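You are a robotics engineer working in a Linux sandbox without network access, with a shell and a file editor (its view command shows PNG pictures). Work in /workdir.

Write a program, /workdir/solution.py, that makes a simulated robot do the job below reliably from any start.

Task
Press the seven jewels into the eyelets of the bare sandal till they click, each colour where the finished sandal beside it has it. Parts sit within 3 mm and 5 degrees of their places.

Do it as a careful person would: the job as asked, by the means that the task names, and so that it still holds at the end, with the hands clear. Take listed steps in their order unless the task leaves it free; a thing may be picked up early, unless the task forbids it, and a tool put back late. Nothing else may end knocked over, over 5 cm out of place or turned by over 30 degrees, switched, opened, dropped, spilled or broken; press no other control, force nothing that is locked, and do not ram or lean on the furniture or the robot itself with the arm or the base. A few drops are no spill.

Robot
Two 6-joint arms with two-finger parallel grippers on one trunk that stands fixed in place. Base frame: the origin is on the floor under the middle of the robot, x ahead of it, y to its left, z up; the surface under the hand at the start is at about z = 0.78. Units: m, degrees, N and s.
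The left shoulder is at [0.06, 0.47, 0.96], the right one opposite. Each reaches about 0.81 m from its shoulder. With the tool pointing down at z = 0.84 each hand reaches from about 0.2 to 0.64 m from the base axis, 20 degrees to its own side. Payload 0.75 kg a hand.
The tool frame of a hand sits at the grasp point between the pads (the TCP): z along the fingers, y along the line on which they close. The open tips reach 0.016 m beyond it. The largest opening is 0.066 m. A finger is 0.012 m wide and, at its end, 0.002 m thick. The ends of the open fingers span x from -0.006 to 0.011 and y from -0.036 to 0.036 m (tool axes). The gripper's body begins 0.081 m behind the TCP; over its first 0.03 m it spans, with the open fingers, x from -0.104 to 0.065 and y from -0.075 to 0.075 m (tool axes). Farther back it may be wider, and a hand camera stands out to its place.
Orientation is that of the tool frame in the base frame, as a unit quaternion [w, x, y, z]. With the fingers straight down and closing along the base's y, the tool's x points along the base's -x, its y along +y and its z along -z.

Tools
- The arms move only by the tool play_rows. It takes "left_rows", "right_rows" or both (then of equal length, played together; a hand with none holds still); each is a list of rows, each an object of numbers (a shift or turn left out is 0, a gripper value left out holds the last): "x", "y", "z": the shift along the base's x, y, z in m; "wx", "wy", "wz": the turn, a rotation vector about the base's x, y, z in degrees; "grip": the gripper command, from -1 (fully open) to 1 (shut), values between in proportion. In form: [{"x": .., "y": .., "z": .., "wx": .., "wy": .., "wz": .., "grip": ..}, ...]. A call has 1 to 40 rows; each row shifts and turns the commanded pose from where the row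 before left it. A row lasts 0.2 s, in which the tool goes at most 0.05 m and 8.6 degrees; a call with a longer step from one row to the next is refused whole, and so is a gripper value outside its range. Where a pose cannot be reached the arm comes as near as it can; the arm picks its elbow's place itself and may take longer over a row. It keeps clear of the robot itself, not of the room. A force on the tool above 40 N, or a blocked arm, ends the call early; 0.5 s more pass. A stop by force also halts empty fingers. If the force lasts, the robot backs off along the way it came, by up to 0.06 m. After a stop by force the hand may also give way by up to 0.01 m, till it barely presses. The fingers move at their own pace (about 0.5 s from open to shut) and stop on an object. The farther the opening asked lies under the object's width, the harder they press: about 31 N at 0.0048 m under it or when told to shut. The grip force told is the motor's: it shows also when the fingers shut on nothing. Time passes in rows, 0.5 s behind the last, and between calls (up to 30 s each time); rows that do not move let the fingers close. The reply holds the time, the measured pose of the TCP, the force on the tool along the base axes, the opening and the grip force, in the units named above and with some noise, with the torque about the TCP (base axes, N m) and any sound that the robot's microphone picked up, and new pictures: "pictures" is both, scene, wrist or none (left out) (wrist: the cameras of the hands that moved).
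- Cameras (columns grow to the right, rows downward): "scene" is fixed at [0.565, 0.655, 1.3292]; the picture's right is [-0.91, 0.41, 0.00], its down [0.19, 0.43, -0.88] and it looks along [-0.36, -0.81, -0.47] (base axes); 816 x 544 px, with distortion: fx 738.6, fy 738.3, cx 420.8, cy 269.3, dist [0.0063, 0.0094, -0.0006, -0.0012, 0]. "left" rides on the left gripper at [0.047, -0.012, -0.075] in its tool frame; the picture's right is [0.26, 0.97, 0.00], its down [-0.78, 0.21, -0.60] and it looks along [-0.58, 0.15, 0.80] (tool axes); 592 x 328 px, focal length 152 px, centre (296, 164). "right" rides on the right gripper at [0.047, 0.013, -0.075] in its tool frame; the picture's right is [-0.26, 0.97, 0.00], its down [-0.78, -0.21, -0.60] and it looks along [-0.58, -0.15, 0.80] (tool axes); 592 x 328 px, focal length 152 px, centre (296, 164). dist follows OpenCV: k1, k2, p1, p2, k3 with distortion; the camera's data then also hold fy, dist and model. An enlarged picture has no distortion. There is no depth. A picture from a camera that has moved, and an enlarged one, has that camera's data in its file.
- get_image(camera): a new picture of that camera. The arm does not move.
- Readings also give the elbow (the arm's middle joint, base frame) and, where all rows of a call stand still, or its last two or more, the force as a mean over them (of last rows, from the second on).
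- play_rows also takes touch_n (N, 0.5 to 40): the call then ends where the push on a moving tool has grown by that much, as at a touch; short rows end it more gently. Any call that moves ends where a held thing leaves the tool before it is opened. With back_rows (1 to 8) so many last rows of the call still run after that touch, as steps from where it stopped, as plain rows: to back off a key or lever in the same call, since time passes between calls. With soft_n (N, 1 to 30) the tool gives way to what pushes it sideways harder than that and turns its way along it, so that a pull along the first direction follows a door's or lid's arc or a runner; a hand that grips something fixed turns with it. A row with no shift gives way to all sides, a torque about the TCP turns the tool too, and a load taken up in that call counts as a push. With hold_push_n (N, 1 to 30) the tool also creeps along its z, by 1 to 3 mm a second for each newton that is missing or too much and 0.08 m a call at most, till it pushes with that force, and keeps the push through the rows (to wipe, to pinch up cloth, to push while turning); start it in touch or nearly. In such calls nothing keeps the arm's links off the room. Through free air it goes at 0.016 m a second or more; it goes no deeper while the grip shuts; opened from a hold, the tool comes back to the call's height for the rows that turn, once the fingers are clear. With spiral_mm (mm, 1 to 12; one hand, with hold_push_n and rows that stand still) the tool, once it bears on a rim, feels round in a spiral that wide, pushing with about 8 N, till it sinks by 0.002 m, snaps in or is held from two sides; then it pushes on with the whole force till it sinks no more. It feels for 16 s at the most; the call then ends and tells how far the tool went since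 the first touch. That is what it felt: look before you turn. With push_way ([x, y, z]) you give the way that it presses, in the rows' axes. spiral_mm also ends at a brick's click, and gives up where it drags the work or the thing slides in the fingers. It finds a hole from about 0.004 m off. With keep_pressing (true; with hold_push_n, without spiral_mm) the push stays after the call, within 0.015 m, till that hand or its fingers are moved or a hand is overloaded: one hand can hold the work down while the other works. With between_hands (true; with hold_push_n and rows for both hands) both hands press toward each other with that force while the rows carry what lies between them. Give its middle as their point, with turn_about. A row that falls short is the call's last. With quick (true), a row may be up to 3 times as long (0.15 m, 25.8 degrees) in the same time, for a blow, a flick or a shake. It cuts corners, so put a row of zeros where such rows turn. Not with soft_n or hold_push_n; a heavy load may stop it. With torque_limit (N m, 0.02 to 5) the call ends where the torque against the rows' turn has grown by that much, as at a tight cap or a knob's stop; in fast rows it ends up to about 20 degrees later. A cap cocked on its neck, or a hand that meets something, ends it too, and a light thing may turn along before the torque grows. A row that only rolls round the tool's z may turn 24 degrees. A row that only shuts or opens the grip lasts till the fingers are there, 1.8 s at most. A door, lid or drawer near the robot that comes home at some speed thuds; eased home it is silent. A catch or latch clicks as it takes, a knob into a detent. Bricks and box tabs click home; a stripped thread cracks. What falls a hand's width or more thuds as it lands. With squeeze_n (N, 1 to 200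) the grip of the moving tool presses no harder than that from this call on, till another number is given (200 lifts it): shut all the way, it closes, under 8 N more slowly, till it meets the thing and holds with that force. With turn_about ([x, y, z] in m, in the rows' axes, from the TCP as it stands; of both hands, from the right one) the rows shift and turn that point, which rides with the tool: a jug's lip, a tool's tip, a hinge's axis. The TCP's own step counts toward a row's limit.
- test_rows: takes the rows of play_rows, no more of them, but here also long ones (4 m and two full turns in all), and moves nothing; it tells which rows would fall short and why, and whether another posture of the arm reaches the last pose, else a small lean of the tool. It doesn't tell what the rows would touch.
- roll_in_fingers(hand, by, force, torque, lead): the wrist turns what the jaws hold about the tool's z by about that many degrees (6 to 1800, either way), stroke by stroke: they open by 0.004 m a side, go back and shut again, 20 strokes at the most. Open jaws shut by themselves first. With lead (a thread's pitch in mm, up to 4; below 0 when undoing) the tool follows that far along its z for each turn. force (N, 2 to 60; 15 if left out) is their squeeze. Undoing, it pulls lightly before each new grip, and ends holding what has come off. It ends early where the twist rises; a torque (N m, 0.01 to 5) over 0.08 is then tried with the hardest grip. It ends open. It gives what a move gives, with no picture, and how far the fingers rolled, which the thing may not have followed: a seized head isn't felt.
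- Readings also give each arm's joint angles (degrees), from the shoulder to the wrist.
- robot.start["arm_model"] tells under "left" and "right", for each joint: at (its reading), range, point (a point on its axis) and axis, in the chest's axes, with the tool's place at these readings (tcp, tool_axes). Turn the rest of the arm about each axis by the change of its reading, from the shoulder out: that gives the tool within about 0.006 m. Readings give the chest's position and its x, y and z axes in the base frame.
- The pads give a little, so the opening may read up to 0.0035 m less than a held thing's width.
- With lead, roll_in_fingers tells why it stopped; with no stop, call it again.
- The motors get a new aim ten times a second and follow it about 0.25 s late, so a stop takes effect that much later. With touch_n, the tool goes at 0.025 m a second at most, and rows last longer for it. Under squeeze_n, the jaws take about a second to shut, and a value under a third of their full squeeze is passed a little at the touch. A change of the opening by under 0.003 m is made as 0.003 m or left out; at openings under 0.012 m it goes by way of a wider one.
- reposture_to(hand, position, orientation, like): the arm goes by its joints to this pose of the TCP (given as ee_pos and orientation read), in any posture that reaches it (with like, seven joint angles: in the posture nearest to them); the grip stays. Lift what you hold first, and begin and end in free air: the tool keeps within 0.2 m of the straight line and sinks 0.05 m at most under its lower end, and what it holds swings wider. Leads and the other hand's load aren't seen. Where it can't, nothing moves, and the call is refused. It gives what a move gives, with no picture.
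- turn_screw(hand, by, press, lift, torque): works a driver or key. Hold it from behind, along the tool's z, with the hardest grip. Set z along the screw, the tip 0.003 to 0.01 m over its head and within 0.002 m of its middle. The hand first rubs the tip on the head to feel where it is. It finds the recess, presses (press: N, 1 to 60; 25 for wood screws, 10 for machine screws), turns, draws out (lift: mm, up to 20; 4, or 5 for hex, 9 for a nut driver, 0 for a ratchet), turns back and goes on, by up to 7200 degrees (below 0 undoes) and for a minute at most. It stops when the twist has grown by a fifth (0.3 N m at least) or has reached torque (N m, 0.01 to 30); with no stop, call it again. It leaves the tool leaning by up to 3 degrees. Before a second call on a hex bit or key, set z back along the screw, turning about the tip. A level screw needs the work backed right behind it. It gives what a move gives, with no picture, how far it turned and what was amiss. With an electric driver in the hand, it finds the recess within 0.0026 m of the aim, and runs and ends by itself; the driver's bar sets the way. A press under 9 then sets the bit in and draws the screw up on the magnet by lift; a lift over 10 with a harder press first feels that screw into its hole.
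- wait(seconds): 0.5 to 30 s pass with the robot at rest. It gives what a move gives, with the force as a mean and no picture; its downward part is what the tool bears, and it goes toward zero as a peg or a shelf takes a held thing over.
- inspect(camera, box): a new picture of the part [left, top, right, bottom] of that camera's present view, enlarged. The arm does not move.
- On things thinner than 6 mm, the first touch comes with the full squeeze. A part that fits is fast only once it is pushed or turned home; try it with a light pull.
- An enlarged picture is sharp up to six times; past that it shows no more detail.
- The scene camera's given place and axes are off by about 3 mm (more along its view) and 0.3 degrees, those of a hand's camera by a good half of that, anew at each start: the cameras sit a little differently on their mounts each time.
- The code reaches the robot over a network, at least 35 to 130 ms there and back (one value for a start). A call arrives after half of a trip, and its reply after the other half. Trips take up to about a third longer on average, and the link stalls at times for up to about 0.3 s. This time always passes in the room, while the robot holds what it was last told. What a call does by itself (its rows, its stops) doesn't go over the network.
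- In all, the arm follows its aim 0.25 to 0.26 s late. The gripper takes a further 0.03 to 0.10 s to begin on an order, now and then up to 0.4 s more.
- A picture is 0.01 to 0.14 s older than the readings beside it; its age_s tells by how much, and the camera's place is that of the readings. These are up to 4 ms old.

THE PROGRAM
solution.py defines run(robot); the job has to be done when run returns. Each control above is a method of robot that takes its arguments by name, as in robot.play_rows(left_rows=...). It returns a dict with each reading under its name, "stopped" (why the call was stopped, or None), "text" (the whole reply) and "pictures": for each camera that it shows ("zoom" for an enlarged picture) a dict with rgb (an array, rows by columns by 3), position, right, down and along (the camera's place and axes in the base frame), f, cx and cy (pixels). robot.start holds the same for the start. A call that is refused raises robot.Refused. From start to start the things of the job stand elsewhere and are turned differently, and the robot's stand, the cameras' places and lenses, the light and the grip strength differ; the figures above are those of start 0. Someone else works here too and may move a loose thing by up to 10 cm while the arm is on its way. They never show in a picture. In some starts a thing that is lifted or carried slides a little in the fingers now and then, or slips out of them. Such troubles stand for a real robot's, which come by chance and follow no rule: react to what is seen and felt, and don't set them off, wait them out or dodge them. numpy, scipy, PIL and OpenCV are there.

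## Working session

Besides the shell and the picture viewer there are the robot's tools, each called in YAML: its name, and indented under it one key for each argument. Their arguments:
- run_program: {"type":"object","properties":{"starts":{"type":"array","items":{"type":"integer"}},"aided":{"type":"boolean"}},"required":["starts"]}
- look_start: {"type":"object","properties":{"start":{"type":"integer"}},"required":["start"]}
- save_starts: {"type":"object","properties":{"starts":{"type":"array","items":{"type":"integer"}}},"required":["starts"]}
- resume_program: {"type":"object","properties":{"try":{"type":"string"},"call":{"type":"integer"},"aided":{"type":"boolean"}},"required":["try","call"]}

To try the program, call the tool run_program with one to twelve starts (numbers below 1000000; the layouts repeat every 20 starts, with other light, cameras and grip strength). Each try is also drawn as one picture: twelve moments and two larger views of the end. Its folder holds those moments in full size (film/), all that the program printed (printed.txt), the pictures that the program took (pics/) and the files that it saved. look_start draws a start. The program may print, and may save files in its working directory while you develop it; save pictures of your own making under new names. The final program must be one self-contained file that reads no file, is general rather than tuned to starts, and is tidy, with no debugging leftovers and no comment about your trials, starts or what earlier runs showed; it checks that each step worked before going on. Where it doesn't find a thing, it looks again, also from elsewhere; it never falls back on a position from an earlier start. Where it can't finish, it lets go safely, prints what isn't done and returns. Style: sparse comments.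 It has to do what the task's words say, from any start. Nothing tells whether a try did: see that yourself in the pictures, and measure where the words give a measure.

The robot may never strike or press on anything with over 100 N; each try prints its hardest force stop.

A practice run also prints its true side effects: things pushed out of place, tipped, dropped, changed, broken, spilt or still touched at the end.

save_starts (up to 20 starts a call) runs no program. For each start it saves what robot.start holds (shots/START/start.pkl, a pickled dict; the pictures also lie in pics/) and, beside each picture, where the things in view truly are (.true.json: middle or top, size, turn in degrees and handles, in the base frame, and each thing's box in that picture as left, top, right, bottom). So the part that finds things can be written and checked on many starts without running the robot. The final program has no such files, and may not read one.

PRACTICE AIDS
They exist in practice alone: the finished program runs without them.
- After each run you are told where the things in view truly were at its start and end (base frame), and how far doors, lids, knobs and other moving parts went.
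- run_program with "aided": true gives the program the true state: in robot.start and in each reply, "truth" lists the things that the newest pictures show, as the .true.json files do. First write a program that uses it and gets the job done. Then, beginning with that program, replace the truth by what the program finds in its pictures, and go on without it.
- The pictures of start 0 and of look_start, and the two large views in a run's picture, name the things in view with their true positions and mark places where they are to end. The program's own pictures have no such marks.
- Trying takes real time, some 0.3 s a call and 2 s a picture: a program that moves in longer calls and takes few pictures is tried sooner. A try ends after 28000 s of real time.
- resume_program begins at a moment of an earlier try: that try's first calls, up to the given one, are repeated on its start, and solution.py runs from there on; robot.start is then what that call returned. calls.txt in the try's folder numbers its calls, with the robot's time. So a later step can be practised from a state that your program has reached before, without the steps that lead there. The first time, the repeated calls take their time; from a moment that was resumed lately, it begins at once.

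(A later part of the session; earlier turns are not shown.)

```bash
cd /workdir && for s in 130 126; do grep -E " take right| take left cup [^-]|FAILED|laying|snap|  spot \[[^]]*\]$|touched" runs/027_start$s/log.txt | cut -c1-150 | awk '{$1="";print}' | sed 's/want.*q /q /; s/!! play_rows //; s/ F \[.*//' | paste -sd' ' | sed 's/ [0-9.]* take/\ntake/g' | cut -c1-230; echo; done
```

```text
take right pin 102 skew 0 open 15 tilt 11 q [ 32. 25. 112. 7. 33. 153.]  118.0 {'heard': 'snap'} 
take right pin 102 skew 0 open 11 tilt 13 q [ 39. 31. 98. -7. 40. -155.]  236.8 {'heard': 'snap'} 
take right pin 88 skew -0 open 11 tilt 1 q [47. 53. 55. -0. 72. 40.]  341.7 {'heard': 'snap'} 
take right cup 124 skew -17 open 23 tilt 0 q [ 53. 42. 75. 0. 62. 123.]  400.1 spot [ 418.1 -268.8 788. ]  400.1 laying cost 36 tooltilt 25 jeweltilt 100  418.5 touched [ 2.6 0.8 -2.1] 
take right pin 102 skew -0 open 15 tilt 18 q [ 22. 21. 123. 23. 22. 130.]  530.6 {'heard': 'snap'} 
take right cup -78 skew 0 open 22 tilt 26 q [ 42. 50. 64. 14. 43. -12.]  575.9 FAILED something is in the fingers' way 
take right cup 30 skew 0 open 24 tilt 30 q [ 34. 28. 106. 42. 47. 74.]  618.5 FAILED something is in the fingers' way 
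take right cup 72 skew -0 open 22 tilt 25 q [ 39. 55. 55. 24. 56. 158.]  676.1 FAILED the fingers do not get round the jewel 
take right cup 30 skew 0 open 24 tilt 30 q [46. 53. 58. 3. 99. 6.]  737.1 spot [ 420.8 -286.2 788. ]  737.1 laying cost 77 tooltilt 41 jeweltilt 75  755.9 touched [1.6 0.4 2.3] 
take right pin 102 skew 0 open 15 tilt 12 q [23. 34. 94. 6. 62. 22.]  865.5 {'heard': 'snap'} 
take right cup 57 skew 38 open 23 tilt 15 q [ 41. 62. 40. 12. 69. 127.]  919.3 spot [ 418.9 -288.8 788. ]  919.3 laying cost 24 tooltilt 22 jeweltilt 90  942.4 touched [ 1.7 1.1 -1.3] 
take right pin 102 skew -0 open 15 tilt 12 q [ 29. 36. 92. -6. 63. -25.]  1048.1 {'heard': 'snap'} 
take right cup 4 skew -15 open 23 tilt 15 q [ 35. 57. 45. 4. 63. 164.]  1092.4 FAILED the jewel lies otherwise than it seemed 
take right cup 12 skew 0 open 22 tilt 31 q [ 41. 48. 69. -22. 37. -127.]  1135.3 FAILED the jewel lies otherwise than it seemed 
take right cup -12 skew 0 open 22 tilt 31 q [ 42. 49. 64. -24. 42. 52.] 
take right cup -164 skew -14 open 23 tilt 15 q [36. 59. 41. 1. 65. -4.]  1209.8 spot [ 420.6 -291.2 788. ]  1209.8 laying cost 114 tooltilt 28 jeweltilt 130  1227.9 touched [ 0.9 -0.5 1.7] 
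take right cup 138 skew 0 open 24 tilt 42 q [ 35. 50. 71. -17. 98. 158.]  1277.0 spot [ 463.1 -238.8 788. ]  1277.0 laying cost 60 tooltilt 23 jeweltilt 115  1294.2 touched [ 0.3 0.8 -1.1] 
take right cup 138 skew 0 open 24 tilt 42 q [ 16. 53. 66. 34. 88. -134.]  1344.5 spot [ 418.1 -288.8 788. ]  1344.5 laying cost 63 tooltilt 26 jeweltilt 115  1363.7 touched [ 1.7 0.5 -2.4] 
take right cup 138 skew 0 open 24 tilt 42 q [ 17. 50. 72. 18. 97. -157.]  1415.5 spot [ 418.1 -243.8 788. ]  1415.5 laying cost 60 tooltilt 23 jeweltilt 115  1434.3 touched [2. 2.4 0.7] 
take right cup 138 skew 0 open 24 tilt 42 q [ 24. 56. 59. 16. 104. -158.]  1482.1 spot [ 418.1 -318.8 788. ]  1482.1 laying cost 61 tooltilt 23 jeweltilt 115  1507.2 touched [ 2.1 1.2 -1.5] 
take right cup 138 skew 0 open 24 tilt 42 q [ 15. 49. 73. 16. 97. -159.]  1555.3 spot [ 418.1 -256.2 788. ]  1555.3 laying cost 61 tooltilt 23 jeweltilt 115  1574.5 touched [ 3.2 2.2 -0.2] 
take right cup 138 skew 0 open 24 tilt 42 q [ 23. 55. 61. 15. 103. -159.]  1620.9 spot [ 418.1 -323.8 788. ]  1620.9 laying cost 61 tooltilt 24 jeweltilt 115  1646.0 touched [ 1.4 0.2 -2.2] 
take right cup 138 skew 0 open 24 tilt 42 q [ 14. 49. 74. 16. 96. -160.]  1695.7 spot [ 418.1 -261.2 788. ]  1695.7 laying cost 63 tooltilt 24 jeweltilt 115  1714.7 touched [ 3.7 1.7 -0.1] 
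take right cup 138 skew 0 open 24 tilt 42 q [ 22. 55. 62. 15. 103. -160.]  1762.6 spot [ 418.1 -328.8 788. ]  1762.6 laying cost 61 tooltilt 23 jeweltilt 115  1787.4 touched [-0. 1. -1.8] 
take right cup 138 skew 0 open 24 tilt 42 q [ 13. 49. 74. 15. 96. -160.]  1834.6 spot [ 418.1 -261.2 788. ]  1834.6 laying cost 61 tooltilt 23 jeweltilt 115  1853.3 touched [ 2.1 1.3 -1.1] 
take right cup 138 skew 0 open 24 tilt 42 q [ 22. 54. 63. 15. 102. -160.]  1901.4 spot [ 418.1 -326.3 788. ]  1901.4 laying cost 61 tooltilt 23 jeweltilt 115  1926.4 touched [ 2.7 1.7 -1.6] 
take right cup 138 skew 0 open 24 tilt 42 q [ 14. 49. 73. 16. 97. -160.]  1974.0 spot [ 418.1 -258.8 788. ]  1974.0 laying cost 61 tooltilt 24 jeweltilt 115  1993.0 touched [ 2.3 1.3 -0.6] 
take right cup 138 skew 0 open 24 tilt 42 q [ 23. 55. 62. 15. 103. -159.]  2041.2 spot [ 418.1 -326.3 788. ]  2041.2 laying cost 61 tooltilt 24 jeweltilt 115  2066.3 touched [ 2.2 1.2 -2.3] 
take right cup 120 skew -0 open 24 tilt 2 q [ 20. 24. 113. 2. 42. 138.]  2118.8 spot [ 418.1 -266.2 788. ]  2118.8 laying cost 25 tooltilt 25 jeweltilt 95  2141.9 touched [2.4 0.4 1.4] 
take right pin 102 skew -0 open 15 tilt 10 q [ 34. 23. 117. -10. 33. -137.]  2258.6 {'heard': 'snap'}


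take right pin 102 skew 0 open 15 tilt 10 q [ 44. 46. 70. 5. 55. 154.]  111.7 {'heard': 'snap'} 
take right pin 102 skew 0 open 15 tilt 12 q [ 61. 31. 99. -16. 47. -102.]  222.7 {'heard': 'snap'} 
take right pin 102 skew 0 open 15 tilt 10 q [ 45. 42. 77. 8. 54. 135.]  335.0 {'heard': 'snap'} 
take right pin 102 skew 0 open 15 tilt 13 q [ 26. 31. 101. 16. 42. 113.]  440.9 {'heard': 'snap'} 
take right cup 138 skew 0 open 24 tilt 42 q [ 18. 51. 67. 45. 71. -111.]  489.4 spot [ 420.7 -283.8 788. ]  489.4 laying cost 61 tooltilt 29 jeweltilt 110  509.8 touched [2.4 0.9 1.9] 
take right cup 138 skew 0 open 24 tilt 42 q [ 18. 50. 72. 18. 96. -156.]  557.8 spot [ 450.7 -243.8 788. ]  557.8 laying cost 60 tooltilt 23 jeweltilt 115  582.5 touched [3.1 2.3 1.1] 
take right cup -42 skew 0 open 24 tilt 42 q [ 58. 27. 113. -71. 37. 116.]  631.9 spot [ 418.2 -311.2 788. ]  631.9 laying cost 77 tooltilt 33 jeweltilt 75  651.8 touched [4.1 1.1 4.9] 
take right pin 102 skew 0 open 15 tilt 10 q [ 27. 31. 102. -7. 56. -30.]  766.0 {'heard': 'snap'} 
take right cup 138 skew 0 open 24 tilt 42 q [ 18. 53. 66. 30. 92. -140.]  817.0 spot [ 417.6 -313.8 788. ]  817.0 laying cost 51 tooltilt 23 jeweltilt 110  838.7 touched [2.6 1.5 2. ] 
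take right cup 138 skew 0 open 24 tilt 42 q [ 20. 29. 115. 62. 48. -129.]  887.5 spot [ 435.1 -256.2 788. ]  887.5 laying cost 60 tooltilt 23 jeweltilt 115  908.7 touched [0.1 1.5 1.2] 
take right cup 138 skew 0 open 24 tilt 42 q [ 21. 54. 63. 20. 100. -153.]  954.9 spot [ 480.1 -241.3 788. ]  954.9 laying cost 59 tooltilt 23 jeweltilt 115  980.1 touched [ 2.4 0.3 -1.7] 
take right cup 138 skew 0 open 24 tilt 42 q [ 14. 51. 69. 37. 83. -129.]  1031.1 spot [ 417.6 -253.8 788. ]  1031.1 laying cost 60 tooltilt 24 jeweltilt 115  1054.1 touched [ 4.6 1.2 -0.5] 
take right cup 138 skew 0 open 24 tilt 42 q [ 13. 46. 80. 21. 91. -154.]  1101.4 spot [ 460.1 -241.3 788. ]  1101.4 laying cost 60 tooltilt 23 jeweltilt 115  1121.5 touched [ 1.5 2. -3.5] 
take right cup 138 skew 0 open 24 tilt 42 q [ 16. 52. 68. 34. 87. -134.]  1176.8 spot [ 417.6 -321.3 788. ]  1176.8 laying cost 55 tooltilt 27 jeweltilt 110  1197.7 touched [-0.3 0.3 0.4] 
take right pin 102 skew -0 open 15 tilt 15 q [ 13. 19. 126. 26. 26. 110.]  1300.7 {'heard': 'snap'} 
take right cup 138 skew 0 open 24 tilt 42 q [ 24. 54. 63. 16. 102. -158.]  1354.2 spot [ 419.4 -321.3 788. ]  1354.2 laying cost 63 tooltilt 25 jeweltilt 115  1376.0 touched [0.7 1. 1.7] 
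take right cup 138 skew 0 open 24 tilt 42 q [ 12. 46. 80. 21. 91. -155.]  1422.4 spot [ 424.4 -258.8 788. ]  1422.4 laying cost 60 tooltilt 23 jeweltilt 115  1445.0 touched [ 0.7 -0.3 0.7] 
take right cup 138 skew 0 open 24 tilt 42 q [ 21. 52. 67. 20. 98. -153.]  1492.9 spot [ 419.4 -323.8 788. ]  1492.9 laying cost 62 tooltilt 24 jeweltilt 115  1514.4 touched [0.6 1.2 1.2] 
take right cup 120 skew 0 open 24 tilt 2 q [ 20. 23. 115. 2. 41. 136.]  1560.2 spot [ 419.4 -263.8 788. ]  1560.2 laying cost 24 tooltilt 26 jeweltilt 95  1575.6 touched [2.7 1.1 2.5] 
take right pin 102 skew -0 open 15 tilt 15 q [ 23. 22. 121. 21. 26. 125.]  1677.2 {'heard': 'snap'}
```

```bash
cd /workdir; ls; wc -l src/*; cat src/a_base.py src/c_arm.py
```

```text
a1.py
a2.py
a3.py
a4.py
a5.py
a6.py
build.py
ctx.py
dev.py
ds.py
e1.py
e2.py
e3.py
e4.py
ed.py
eo.py
exlib.py
fv.py
j1.py
j2.py
j3.py
j4.py
je.py
jv.py
jx.py
kin.py
lg.py
ly.py
mont.py
mv.py
of.py
p1.py
p2.py
pics
pr.py
pt.py
r1.py
r2.py
runs
rx.py
s1.py
se.py
shots
sm.py
solution.py
sp.py
src
start0
sv.py
t.py
t2.py
t3.py
t4.py
t5.py
t6.py
t7.py
t8.py
v
x
  102 src/a_base.py
  222 src/b_view.py
  197 src/c_arm.py
  169 src/d_jewel.py
  104 src/e_strap.py
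   86 src/e_tboard.py
  214 src/f_hand.py
  129 src/g_plan.py
  448 src/h_job.py
    4 src/z_run.py
 1675 total
import contextlib
import copy
import functools
import itertools

import cv2
import numpy as np
from scipy.optimize import least_squares
from scipy.spatial.transform import Rotation

MM = 1e-3
AHEAD, LEFT, UP = np.eye(3)
DOWN = np.diag([-1.0, 1.0, -1.0])
TABLE = 0.78


class Failed(Exception):
    """A step did not work."""


class NotFound(Failed):
    """A search all over the table was in vain."""


def unit(v):
    v = np.asarray(v, float)
    return v / np.maximum(np.linalg.norm(v, axis=-1, keepdims=True), 1e-12)


def norm(v):
    return float(np.linalg.norm(v))


def cross(a, b):
    return np.array([a[1] * b[2] - a[2] * b[1], a[2] * b[0] - a[0] * b[2], a[0] * b[1] - a[1] * b[0]])


def turn(w):
    return cv2.Rodrigues(np.array(w, float))[0]


def about(axis, degrees):
    return turn(unit(axis) * np.radians(degrees))


def turn_of(R):
    return Rotation.from_matrix(R).as_rotvec()


def angle(a, b):
    return float(np.degrees(np.arccos(np.clip(unit(a) @ unit(b), -1, 1))))


def turn_onto(a, b):
    """Smallest rotation that takes direction a to direction b."""
    w = cross(unit(a), unit(b))
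    return about(w if norm(w) > 1e-9 else frame_along(a)[:, 0], angle(a, b))


def frame_along(z, x_hint=None):
    z = unit(z)
    if x_hint is None or norm(cross(z, x_hint)) < 1e-6:
        x_hint = np.eye(3)[np.argmin(np.abs(z))]
    y = unit(cross(z, x_hint))
    return np.column_stack([cross(y, z), y, z])


class Pose:
    def __init__(self, R=np.eye(3), p=(0, 0, 0)):
        self.R, self.p = np.array(R, float), np.array(p, float)

    def __call__(self, points):
        return np.asarray(points) @ self.R.T + self.p

    def __mul__(self, other):
        return Pose(self.R @ other.R, self(other.p))

    def inv(self):
        return Pose(self.R.T, -self.R.T @ self.p)

    def shifted(self, d):
        return Pose(self.R, self.p + d)

    def to(self, other):
        """Shift and rotation vector that lead to the other pose."""
        return np.r_[other.p - self.p, turn_of(other.R @ self.R.T)]

    def moved(self, step):
        return Pose(turn(step[3:]) @ self.R, self.p + step[:3])

    @property
    def z(self):
        return self.R[:, 2]


def level(pose):
    return Pose(turn_onto(pose.z, UP) @ pose.R, pose.p)


def pose_of_picture(pic):
    R = np.column_stack([pic["right"], pic["down"], pic["along"]])
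    return Pose(Rotation.from_matrix(R).as_matrix(), pic["position"])


# ---------------------------------------------------------------- arms

JOINTS = [0, 1, 3, 4, 5, 6]
STIFFNESS = np.array([45.0, 148.0, 130.0, 20.0, 20.0, 20.0])
FULL_OPENING = 0.066


class Chain:
    """Kinematics of one arm."""

    def __init__(self, model, chest):
        self.at = np.radians(np.array(model["at"])[JOINTS])
        self.range = np.radians(np.array(model["range"])[JOINTS])
        self.points = chest(np.array(model["point"])[JOINTS])
        self.axes = unit(np.array(model["axis"])[JOINTS]) @ chest.R.T
        self.tool = chest * Pose(Rotation.from_matrix(np.array(model["tool_axes"]).T).as_matrix(), model["tcp"])
        self.shoulder = self.points[1]

    def forward(self, q):
        R, t, points, axes = np.eye(3), np.zeros(3), [], []
        for point, axis, change in zip(self.points, self.axes, q - self.at):
            points.append(R @ point + t)
            axes.append(R @ axis)
            R = R @ turn(axis * change)
            t = points[-1] - R @ point
        pose = Pose(R, t) * self.tool
        return pose, np.vstack([np.cross(axes, pose.p - np.array(points)).T, np.transpose(axes)])

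    def inverse(self, pose, q):
        """Joint angles for the pose, found from q on, and what remains of the way."""
        q = np.array(q, float)
        for _ in range(40):
            now, J = self.forward(q)
            miss = now.to(pose)
            if np.abs(miss).max() < 1e-6:
                break
            step = np.linalg.solve(J.T @ J + (1e-7 + 0.01 * miss @ miss) * np.eye(6), J.T @ miss)
            q += step / max(1.0, np.abs(step).max() / 0.5)
        return q, norm(miss)

    def posture(self, pose):
        """Elbow-up joint angles for the pose, or None if it is not well within reach."""
        wrist = pose.p - 0.2 * pose.z - self.shoulder
        if norm(wrist) > 0.66:
            return None
        before = self.tool.p - 0.2 * self.tool.z - self.shoulder
        swing = np.arctan2(wrist[1], wrist[0]) - np.arctan2(before[1], before[0])
        q = np.array([self.at[0] + swing * self.axes[0, 2], 0.3, 1.3, 0.0, 1.3, 0.0])
        now = self.forward(q)[0]
        roll = turn_of(now.R.T @ turn_onto(pose.z, now.z) @ pose.R)[2]
        q[5] = roll * np.sign(self.axes[5] @ self.tool.z)
        q, miss = self.inverse(pose, q)
        q[3:] = (q[3:] + np.pi) % (2 * np.pi) - np.pi
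        if q[4] < 0:
            q[3:] = q[3] - np.pi * np.sign(q[3]), -q[4], q[5] - np.pi * np.sign(q[5])
        inside = (q > self.range[:, 0] + 0.12).all() and (q < self.range[:, 1] - 0.08).all()
        return q if miss < 1e-4 and inside and q[2] > np.radians(30) and q[4] > np.radians(12) else None


class Arm:
    """Moves one arm exactly, by leading each joint's command by what its friction holds back."""

    def __init__(self, robot, side, sounds):
        start = robot.start
        self.robot, self.side, self.sounds = robot, side, sounds
        self.chain = Chain(start["arm_model"][side], Pose(np.array(start["chest axes"]).T, start["chest position"]))
        self.lead, self.lean = np.zeros(6), np.zeros(3)
        self.read(start)

    def read(self, reply):
        w, x, y, z = reply[self.side + "_orientation"]
        told = Pose(Rotation.from_quat([x, y, z, w]).as_matrix(), reply[self.side + "_ee_pos"])
        self.pose = self.plumbed(told)
        q = np.radians(np.array(reply[self.side + "_joint angles"])[JOINTS])
        model, J = self.chain.forward(q)
        weight = np.array([9.0, 9.0, 9.0, 1.0, 1.0, 1.0])
        self.q = q + np.linalg.solve(J.T @ (weight[:, None] * J) + np.eye(6), J.T @ (weight * model.to(told)))
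        self.width = reply[self.side + "_gripper_width"]
        self.force = np.array(reply.get(self.side + "_mean force", reply[self.side + "_contact_force"]))
        self.hear(reply)

    def hear(self, reply):
        self.sounds.extend(str(reply.get("heard", "")).split(", "))

    @property
    def grounded(self):
        return self.force[2] > 9

    def plane(self, pose):
        return frame_along(UP, pose.p - self.chain.shoulder)

    def plumbed(self, pose, sign=1):
        """The pose with the hand's lean against its readings put in, or taken out."""
        return Pose(turn(sign * self.plane(pose) @ self.lean) @ pose.R, pose.p)

    def slack(self):
        out = norm((self.pose.p - self.chain.shoulder)[:2])
        return np.radians([0.14, 0.2 + 1.1 * out, 0.4, 0.16, 0.2, 0.1])

    def play(self, poses, grip=None, rest=0, **options):
        rows = []
        for a, b in zip(poses, poses[1:]):
            step = a.to(b)
            parts = int(max(norm(step[:3]) / 0.049, np.degrees(norm(step[3:])) / 8.5)) + 1
            values = np.r_[step[:3], np.degrees(step[3:])] / parts
            rows += [dict(zip(("x", "y", "z", "wx", "wy", "wz"), map(float, values))) for _ in range(parts)]
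        rows += [{} for _ in range(rest)]
        if grip is not None:
            rows[0]["grip"] = float(grip)
        for k in range(0, len(rows), 40):
            reply = self.robot.play_rows(**{self.side + "_rows": rows[k:k + 40]}, **options)
            self.read(reply)
            if reply["stopped"]:
                break
        return reply["stopped"]

    def near_posture(self, goal):
        """Joint angles for a goal close by; joints that hardly need to move are left where they stick."""
        q = self.chain.inverse(goal, self.q)[0]
        stays = np.abs(q - self.q) < np.radians([0.05, 0.05, 0.6, 0.1, 0.05, 0.4])
        J = self.chain.forward(q)[1] * np.array([1, 1, 1, 0.03, 0.03, 0.03])[:, None]
        back = (self.q - q) * stays
        free = J * ~stays
        return q + back - np.linalg.solve(free.T @ free + 1e-5 * np.eye(6), free.T @ J @ back)

    def move(self, goal, pace=0.035, rest=1):
        way, goal = self.pose.to(goal), self.plumbed(goal, -1)
        q0, q1 = self.q, self.chain.posture(goal)
        if q1 is None or (norm(way[:3]) < 0.1 and norm(way[3:]) < 0.5):
            q1 = self.near_posture(goal)
        p0, p1 = self.chain.forward(q0)[0].p, self.chain.forward(q1)[0].p
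        count = int(max(norm(p1 - p0) / pace, np.abs(q1 - q0).max() / 0.13)) + 1
        track = [q0]
        for s in np.r_[np.arange(1, count), count - 0.35, count - 0.1, count] / count:
            q = q0 + s * (q1 - q0)
            track.append(self.chain.inverse(Pose(self.chain.forward(q)[0].R, p0 + s * (p1 - p0)), q)[0])
        slack, lead = self.slack(), self.lead
        aims = [q0 + lead]
        for before, q in zip(track, track[1:]):
            lead = np.clip(lead + 40 * (q - before), -slack, slack)
            if len(aims) == 1:
                aims.append(q0 + 0.5 * (self.lead + lead))
            aims.append(q + lead)
        stopped = self.play([self.chain.forward(q)[0] for q in aims], rest=rest)
        self.lead = aims[-1] - self.q
        if not self.grounded:
            self.lead = np.clip(self.lead, -slack, slack) if norm(q1 - q0) < 0.05 else lead
        if stopped:
            self.lead = np.zeros(6)
            raise Failed(f"the {self.side} arm was stopped ({stopped})")

    def shift(self, step, pace=0.035):
        self.move(self.pose.shifted(step), pace)

    def travel(self, goal, clear=TABLE + 0.125):
        """Goes to the goal at a height that clears the sandals."""
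        for pose in (self.pose, goal):
            if pose.p[2] < clear - 0.005:
                self.move(pose.shifted(UP * (clear - pose.p[2])))
        self.move(goal)

    def strain(self, pose):
        """How awkward the pose is: a stretched arm is inexact, and the wrist must keep room to turn."""
        q = self.chain.posture(self.plumbed(pose, -1))
        if q is None:
            return np.inf
        q = np.degrees(q)
        return 2 * max(0, 58 - q[2]) + 2 * max(0, abs(q[5]) - 160) + max(0, 25 - q[4]) + max(0, abs(q[3]) - 100)

    def touch_down(self, pose):
        """Lowers the hand through the pose till something holds it up, then takes the load off."""
        self.move(pose.shifted(0.012 * UP), pace=0.008)
        for depth in np.arange(-0.006, 0.017, 0.004):
            goal = pose.shifted(-depth * UP)
            self.move(goal, pace=0.003)
            if self.grounded or self.pose.p[2] - goal.p[2] > 0.004:
                break
        self.let_up(self.q + self.lead)

    def press(self, forces):
        """Presses straight down till it snaps, then lets up. Each soft joint is led by just what it will yield."""
        start, aim = self.plumbed(self.pose, -1), self.q + self.lead
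        for force in forces:
            sunk = start.p[2] - self.pose.p[2]
            if "snap" in self.sounds or sunk > 0.009:
                break
            q = self.chain.inverse(start.shifted(-sunk * UP), self.q)[0]
            before, aim = aim, q + self.lead - force * self.chain.forward(q)[1][2] / STIFFNESS
            if self.play([self.chain.forward(q)[0] for q in np.linspace(before, aim, 4)], rest=3):
                return
        self.let_up(aim)

    def let_up(self, aim):
        self.play([self.chain.forward(q)[0] for q in np.linspace(aim, self.q, 4)])
        self.lead = np.zeros(6)
```

```bash
cd /workdir; cat src/f_hand.py src/g_plan.py
```

```text
# ---------------------------------------------------------------- hands

TIP = 15.5 * MM
PAD = 3.5 * MM
WAY_IN = np.array([0.15, 0, 1])
BODY = MM * np.array([(x, s * y, z) for s in (-1, 1) for x, y, z in
                      ((-104, 30, -81), (-104, 30, -120), (65, 35, -72), (-30, 75, -81), (30, 75, -81))])
PIN, CUP = "pin", "cup"
GRIP_WIDTH = {PIN: (2.6 * MM, 5.8 * MM), CUP: (11 * MM, 20 * MM)}
GOOD_FIT = 0.52


def finger_corners(opening, sign, back):
    """Corners of a finger's cross-section that far behind its tip, in the tool's frame."""
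    inner, outer = sign * opening / 2, sign * (opening / 2 + 1.5 * MM + 0.415 * back)
    near, far = 9.6 * MM + 0.206 * back, -0.6 * MM - 0.116 * back
    return np.array([(x, y, TIP - back) for x, y in ((far, inner), (near, inner), (near, outer), (far, outer))])


def finger_parts(opening, eye):
    parts = []
    for sign in (-1, 1):
        tip, root = finger_corners(opening, sign, 0), finger_corners(opening, sign, 0.022)
        parts.append(joined([line(tip[2], root[2], 25), line(tip[0], tip[1], 14), line(tip[0], root[0], 20)]))
    return parts


@functools.lru_cache(maxsize=None)
def finger_points(opening):
    """Points that the fingertips pass on their way in, and points of the fingers higher up."""
    def section(back):
        corners = np.array([finger_corners(opening, sign, back) for sign in (-1, 1)])
        return np.vstack([*corners, *(corners + np.roll(corners, 1, axis=1)) / 2])

    return (np.vstack([section(0) - back * MM * WAY_IN for back in (0, 3, 6, 10, 16)]),
            np.vstack([section(back * MM) for back in (3, 6, 10, 15, 22, 32, 45)]))


class Grasp:
    """Where a jewel with this axis is to sit in the tool's frame, and the opening that leaves it so much play."""

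    def __init__(self, part, axis, play, shift=(0, 0, 0)):
        R = frame_along(axis)
        if part == PIN:
            width, place = 5 * MM, np.array([4.5 * MM, 0, TIP - 5.2 * MM])
            place += axis * (3 * MM - cup_gap(Pose(R, place)))
        else:
            width = extent(axis[1]) + extent(-axis[1])
            place = np.array([PAD, width / 2 - extent(axis[1]), TIP - 1.5 * MM - 3 * MM * norm(axis[:2])])
        self.part, self.local, self.opening = part, Pose(R, place + shift), round(width + play, 4)

    def tool(self, jewel, R, back=0.0):
        """The tool's pose nearest to the orientation R, that far short of the grasp."""
        R = turn_onto(R @ self.local.z, jewel.z) @ R
        return Pose(R, jewel.p - R @ (self.local.p + back * WAY_IN))

    def misfit(self, local, grounded):
        """Fingers that stand on the ground are as deep as they can be, so a little more depth is not missed."""
        miss = local.p - self.local.p
        miss[2] -= grounded * np.clip(miss[2], 0, 1.5 * MM)
        along, leeway = miss @ self.local.z, (1.8 if self.part == PIN else 1.3) * MM
        return max(abs(along) / leeway, norm(miss - along * self.local.z) / 2.2e-3, angle(local.z, self.local.z) / 8)


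def cup_gap(local):
    """Distance from fingers that close round the pin to the underside of the cup."""
    corners = np.vstack([finger_corners(0, 1, back)[:2] for back in (0, 0.013)])
    return ((local.p - corners) @ local.z).min() - HALF_CUP


class Hand(Arm):
    """An arm with its fingers and its camera."""

    def __init__(self, robot, side, sounds):
        super().__init__(robot, side, sounds)
        picture = robot.start["pictures"][side]
        self.given = self.pose.inv() * pose_of_picture(picture)
        self.mount = self.given
        self.wide = View(picture["rgb"], picture["f"], (picture["cx"], picture["cy"]), self.given)
        self.rest = Pose(DOWN, (0.33, np.copysign(0.33, self.chain.shoulder[1]), TABLE + 0.2))
        self.held = None

    def look(self, place, radius):
        """A picture that shows a ball of this radius round place as large as it can."""
        wide, local = self.wide, self.pose.inv()(place)
        R = frame_along(local - wide.pose.p)
        uv = wide.project(local + circle(0, radius, 12)[0] @ R.T)
        half = np.clip((np.ptp(uv, axis=0) / wide.size).max(), 1 / 6, 0.99) * wide.size / 2
        middle = np.clip((uv.min(0) + uv.max(0)) / 2, half, wide.size - half)
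        reply = self.robot.inspect(camera=self.side, box=[int(round(b)) for b in np.r_[middle - half, middle + half]])
        self.hear(reply)
        picture = reply["pictures"]["zoom"]
        tool = self.plumbed(pose_of_picture(picture) * self.given.inv())
        view = View(picture["rgb"], picture["f"], (picture["cx"], picture["cy"]), tool * self.mount)
        view.tool = tool
        for sign in (-1, 1):
            flare = 6 * MM * (sign * self.mount.p[1] > 0)
            view.hide(tool(np.vstack([finger_corners(self.width + MM, sign, 0),
                                      finger_corners(self.width + MM + flare, sign, 0.065)])))
        return view

    def plumb(self, view, thing):
        """Learns the hand's lean from a thing that stands level, and sets the view and the thing right."""
        R = turn_onto(thing.z, UP)
        self.lean += turn_of(R) @ self.plane(self.pose)
        fix = Pose(R, self.pose.p - R @ self.pose.p)
        self.pose, view.tool, view.pose = fix * self.pose, fix * view.tool, fix * view.pose
        return fix * thing

    def calibrate(self):
        """Finds where the camera sits relative to the open fingertips."""
        self.open_to(FULL_OPENING)
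        for step in ((0, 0, 0), (0.06, 0, 0), (-0.03, 0, 0.05), (-0.08, 0, 0)):
            self.move(self.rest.shifted(step))
            view = self.look(self.pose([PAD, 0, TIP - 0.006]), 0.026)
            view.hidden[:] = 0
            spread = np.array([0.004] * 3 + [1e-4] * 3)
            fingers, fit = fit_parts(view, functools.partial(finger_parts, FULL_OPENING), view.tool, 0.005, spread)
            if fit > 0.55:
                self.mount = fingers.inv() * view.pose
                return

    def open_to(self, opening):
        self.held = None
        self.play([], grip=1 - 2 * opening / FULL_OPENING, rest=2, squeeze_n=200)

    def holds(self, part):
        return self.held is not None and GRIP_WIDTH[part][0] < self.width < GRIP_WIDTH[part][1]

    @property
    def loaded(self):
        return self.holds(PIN) or self.holds(CUP)

    def over(self, place, distance, slant=0.13):
        """The most upright pose from which the camera sees place ahead of the fingers."""
        local = np.array([self.given.p[0] - slant * (distance - self.given.p[2]), 0, distance])
        across = cross(place - self.chain.shoulder, UP)
        poses = [Pose(R, place - R @ local) for R in (about(across, tilt) @ DOWN for tilt in range(0, 60, 8))]
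        costs = [0.4 * self.strain(pose) + angle(pose.z, -UP) for pose in poses]
        if min(costs) == np.inf:
            raise Failed(f"the {self.side} hand does not reach there")
        return poses[int(np.argmin(costs))]

    def see(self, place, within, axis=None, cone=35):
        """The jewel near place; looks a second time, more widely, before it gives up."""
        for within, axis in ((within, axis), (max(1.5 * within, 0.015), None)):
            view = self.look(place, within + 0.014)
            jewel = find_jewel(view, place, within, axis, cone)
            if jewel and (jewel.score > GOOD_FIT or (within < 0.01 and jewel.fit > 0.7)):
                jewel.local = view.tool.inv() * jewel.pose
                return jewel
        raise Failed("the jewel is not where it was")

    def see_held(self):
        guess = self.pose * self.held
        jewel = self.see(guess.p, 0.006, guess.z)
        self.held = jewel.local
        return jewel

    def approach(self, jewel, grasp, R):
        """Comes within a short way of the grasp; the jewel's pose as it shows from there."""
        self.open_to(grasp.opening)
        self.move(grasp.tool(jewel, R, 0.04), 0.025)
        found = self.see(jewel.p, 0.018, jewel.z)
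        end_on = abs(jewel.z @ unit(found.eye - jewel.p)) > 0.9
        return Pose(jewel.R, found.pose.p) if end_on else found.pose

    def take(self, jewel, grasp, R):
        """Closes in on the jewel, picture by picture, and grips it."""
        planned = jewel.z
        for back, within, pace, tries in ((0.02, 0.008, 0.008, 3), (0.007, 0.005, 0.004, 1)):
            for _ in range(tries):
                self.move(grasp.tool(jewel, R, back), pace)
                found = self.see(jewel.p, within, jewel.z)
                jewel = found.pose
                if angle(jewel.z, planned) > 18:
                    raise Failed("the jewel lies otherwise than it seemed")
                if norm((found.local.p - grasp.local.p - back * WAY_IN)[:2]) < 1.3 * MM:
                    break
        for leeway in (1.0, 1.0, 1.1, 1.2, 1.3, 1.5):
            goal = grasp.tool(jewel, R)
            self.move(goal, pace=0.003)
            blocked = self.grounded or (goal.p - self.pose.p) @ goal.z > 4.5 * MM
            found = self.see(jewel.p, 0.005, jewel.z)
            jewel = found.pose
            if grasp.misfit(found.local, blocked) < leeway:
                break
            if blocked:
                raise Failed("something is in the fingers' way")
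        else:
            raise Failed("the fingers do not get round the jewel")
        self.held = self.snug_up(found, grasp).local if grasp.part == PIN else found.local
        for squeeze in (6, 200):
            self.play([], grip=1, rest=4, squeeze_n=squeeze)
            if not self.holds(grasp.part):
                self.open_to(grasp.opening)
                raise Failed("the fingers did not close on the jewel")

    def snug_up(self, found, grasp):
        """With the fingers nearly shut round the pin, moves them up to the cup, so that they get all of the pin."""
        self.play([], grip=1 - 2 * 8 * MM / FULL_OPENING, rest=3, squeeze_n=6)
        for _ in range(4):
            gap = cup_gap(found.local)
            if gap < 1.9 * MM:
                break
            miss = (found.local.p - grasp.local.p) * [1, 0, 1]
            miss += found.local.z * (gap - 0.9 * MM - miss @ found.local.z)
            step = self.pose.R @ miss
            step[2] = max(step[2], 0.0) if self.grounded else step[2]
            self.shift(step, pace=0.004)
            found = self.see(found.pose.p, 0.005, found.pose.z)
        return found


# ---------------------------------------------------------------- planning

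# Between two hands at a wider angle than this, the grippers' bodies come too near the work.
WIDEST_PITCH = 126


def awkwardness(tool, jewel, straps):
    """Cost of a tool's pose at a jewel by its lean and by how near its body comes to things."""
    tilt, skew = angle(tool.z, -UP), abs(90 - angle(tool.R[:, 1], UP))
    body = tool(BODY)
    room = body[:, 2].min() - max(jewel.p[2], TABLE + 0.012)
    for strap in straps:
        near = np.linalg.norm((body - strap.p)[:, :2], axis=1) < 0.1
        room = min([room, *(body[near, 2] - strap.p[2] - 0.02)])
    if tilt > 46 or skew > 32 or room < 0.012:
        return np.inf
    return 0.8 * tilt + skew + max(0.0, 0.035 - room) / MM


def cheapest(hand, options):
    """Of options (cost, tool pose, ...), the best once the arm's strain is counted in."""
    best = (np.inf,)
    for cost, tool, *more in sorted(options, key=lambda option: option[0]):
        if cost >= best[0]:
            break
        cost += hand.strain(tool)
        if cost < best[0]:
            best = (cost, tool, *more)
    return best


def tightness(tool, grasp, eye, blocks, room):
    """Cost of the fingers coming nearer to the blocks than room, in mm, and of blocks that hide the jewel."""
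    sight = grasp.local.p + np.outer((0.012, 0.02, 0.03, 0.045), unit(eye - grasp.local.p))
    tips, higher, seen = (min([np.inf] + [block.clearance(tool(points)).min() for block in blocks]) / MM
                          for points in (*finger_points(grasp.opening), sight))
    touching = tips < 0.5 or higher < -1.5
    return 10 * max(0, room - tips) + 8 * max(0, room - 2 - higher) + 60 * touching + 5 * max(0, 3 - seen)


def ways_to_grasp(jewel):
    """Part, cost and tool orientation. At pitch 0 the fingers come along the jewel's axis from the stone's side.

    Only a grasp from the side at the pin lets the other hand take the cup; the others serve to lay the jewel anew."""
    frame, tippy = frame_along(jewel.z, UP), 110 < angle(jewel.z, UP) < 165
    for spin in range(0, 360, 10):
        for pitch in range(88, 181, 7):
            cost = max(0.8 * (pitch - 102), 1.2 * (102 - pitch)) if pitch < WIDEST_PITCH else 1.5 * pitch - 100
            yield PIN, cost + 70 * tippy, frame @ about(UP, spin) @ about(LEFT, pitch - 180)
        for pitch in range(-138, 139, 6):
            cost = 70 + 3 * max(0, abs(abs(pitch) - 90) - 42) + 5 * (pitch < 0)
            yield CUP, cost, frame @ about(UP, spin) @ about(LEFT, pitch - 180)
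        for tilt in (-15, 0, 15):
            R = about(UP, spin) @ about(LEFT, tilt) @ DOWN
            skew = np.arcsin(min(abs(jewel.z @ R[:, 1]), 1))
            if skew > 0.25:
                yield CUP, 90 + 20 * np.sin(2 * skew), R


def variants(part):
    """Cost, play and shift in mm, for the plain grasp and for those in tight places."""
    if part == PIN:
        return [(0, 10, 0 * LEFT), (4, 6, 0 * LEFT), (8, 6, 1.5 * LEFT), (8, 6, -1.5 * LEFT)]
    return [(0, 8, 0 * AHEAD)] + [(5 + 2 * abs(x), 5.5, x * AHEAD) for x in (0, 3, -3)]


def plan_grasp(hand, jewel, parts, blocks, straps, tried):
    """Cost, tool pose and grasp; after each miss the fingers get more room and come another way."""
    options = []
    blocks = [block for block in blocks if block.beside(jewel.p) < 0.06]
    for part, cost, R in ways_to_grasp(jewel):
        if part not in parts or R[2, 2] > -0.68 or abs(R[2, 1]) > 0.54:
            continue
        cost += sum(25 * (part == used) * (1 + (angle(R[:, 0], x) < 40)) for used, x in tried)
        for extra, play, shift in variants(part):
            plain = Grasp(part, jewel.z @ R, play * MM, shift * MM)
            tips = plain.tool(jewel, R)(finger_points(plain.opening)[0])
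            lift = max(0.0, lowest(jewel) + 0.8 * MM - tips[:, 2].min())
            grasp = Grasp(part, jewel.z @ R, play * MM, shift * MM - lift * R[2])
            tool = grasp.tool(jewel, R)
            tight = tightness(tool, grasp, hand.mount.p, blocks, 3.5 + 1.5 * min(len(tried), 3))
            if lift < 3.5 * MM:
                options.append((cost + extra + tight + 4 * lift / MM + awkwardness(tool, jewel, straps), tool, grasp))
            if tight == 0:
                break
    return cheapest(hand, options)


def plan_laying(hand, spot, straps):
    """Cost and tool pose for laying the held jewel on its side, as flat as the hand's body allows."""
    across = LEFT if abs(hand.held.z[1]) < 0.25 else cross(hand.held.z, UP)
    held = Pose(frame_along(hand.held.z, across) @ about(UP, 90), hand.held.p)
    outward = unit((spot - hand.chain.shoulder) * [1, 1, 0])
    options = []
    for yaw, tilt, spin in itertools.product(range(0, 360, 20), range(0, 181, 5), (0, 180)):
        jewel = Pose(about(UP, yaw) @ about(LEFT, tilt) @ about(UP, spin), spot)
        tool = jewel * held.inv()
        if tool.z[2] < -0.68:
            cost = 2 * abs(tilt - 90) + 4 * max(0, 78 - tilt) - 25 * tool.z @ outward
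            options.append((cost + awkwardness(tool, jewel, straps), tool))
    return cheapest(hand, options)


def free_spot(views, hands, straps):
    """A place for a jewel with nothing round it, well on the table and within the hands' reach."""
    pixel, size = 2.5 * MM, (72, 240)
    corner = np.array([straps[0].p[0] - 0.04, -0.45])
    x, y = corner[:, None, None] + pixel * (np.mgrid[:size[1], :size[0]][::-1] + 0.5)
    costs = []
    for view in views:
        rgb, hidden = view.plan(TABLE + 0.006, corner, pixel / 2, (2 * size[0], 2 * size[1]))
        edges = np.where(hidden, 1, np.max(edge_sectors(rgb, hidden), axis=0)).astype(np.float32)
        edges = cv2.resize(edges ** 2, size, interpolation=cv2.INTER_AREA)
        costs.append(cv2.GaussianBlur(edges, (0, 0), 0.022 / pixel))
    cost = np.min(costs, axis=0) + 1.5 * np.maximum(0, straps[0].p[0] + 0.04 - x)
    for hand in hands:
        far = np.hypot(x - hand.chain.shoulder[0], y - hand.chain.shoulder[1])
        cost += 0.3 * np.maximum(0, far - 0.48) + 3 * np.maximum(0, far - 0.62)
    for strap in straps:
        cost += np.hypot(x - strap.p[0], y - strap.p[1]) < 0.15
    best = np.unravel_index(cost.argmin(), cost.shape)
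    return np.array([x[best], y[best], TABLE + 0.008])


def chroma(tone):
    light = np.log(np.asarray(tone) + 15)
    return light - light.mean()
```

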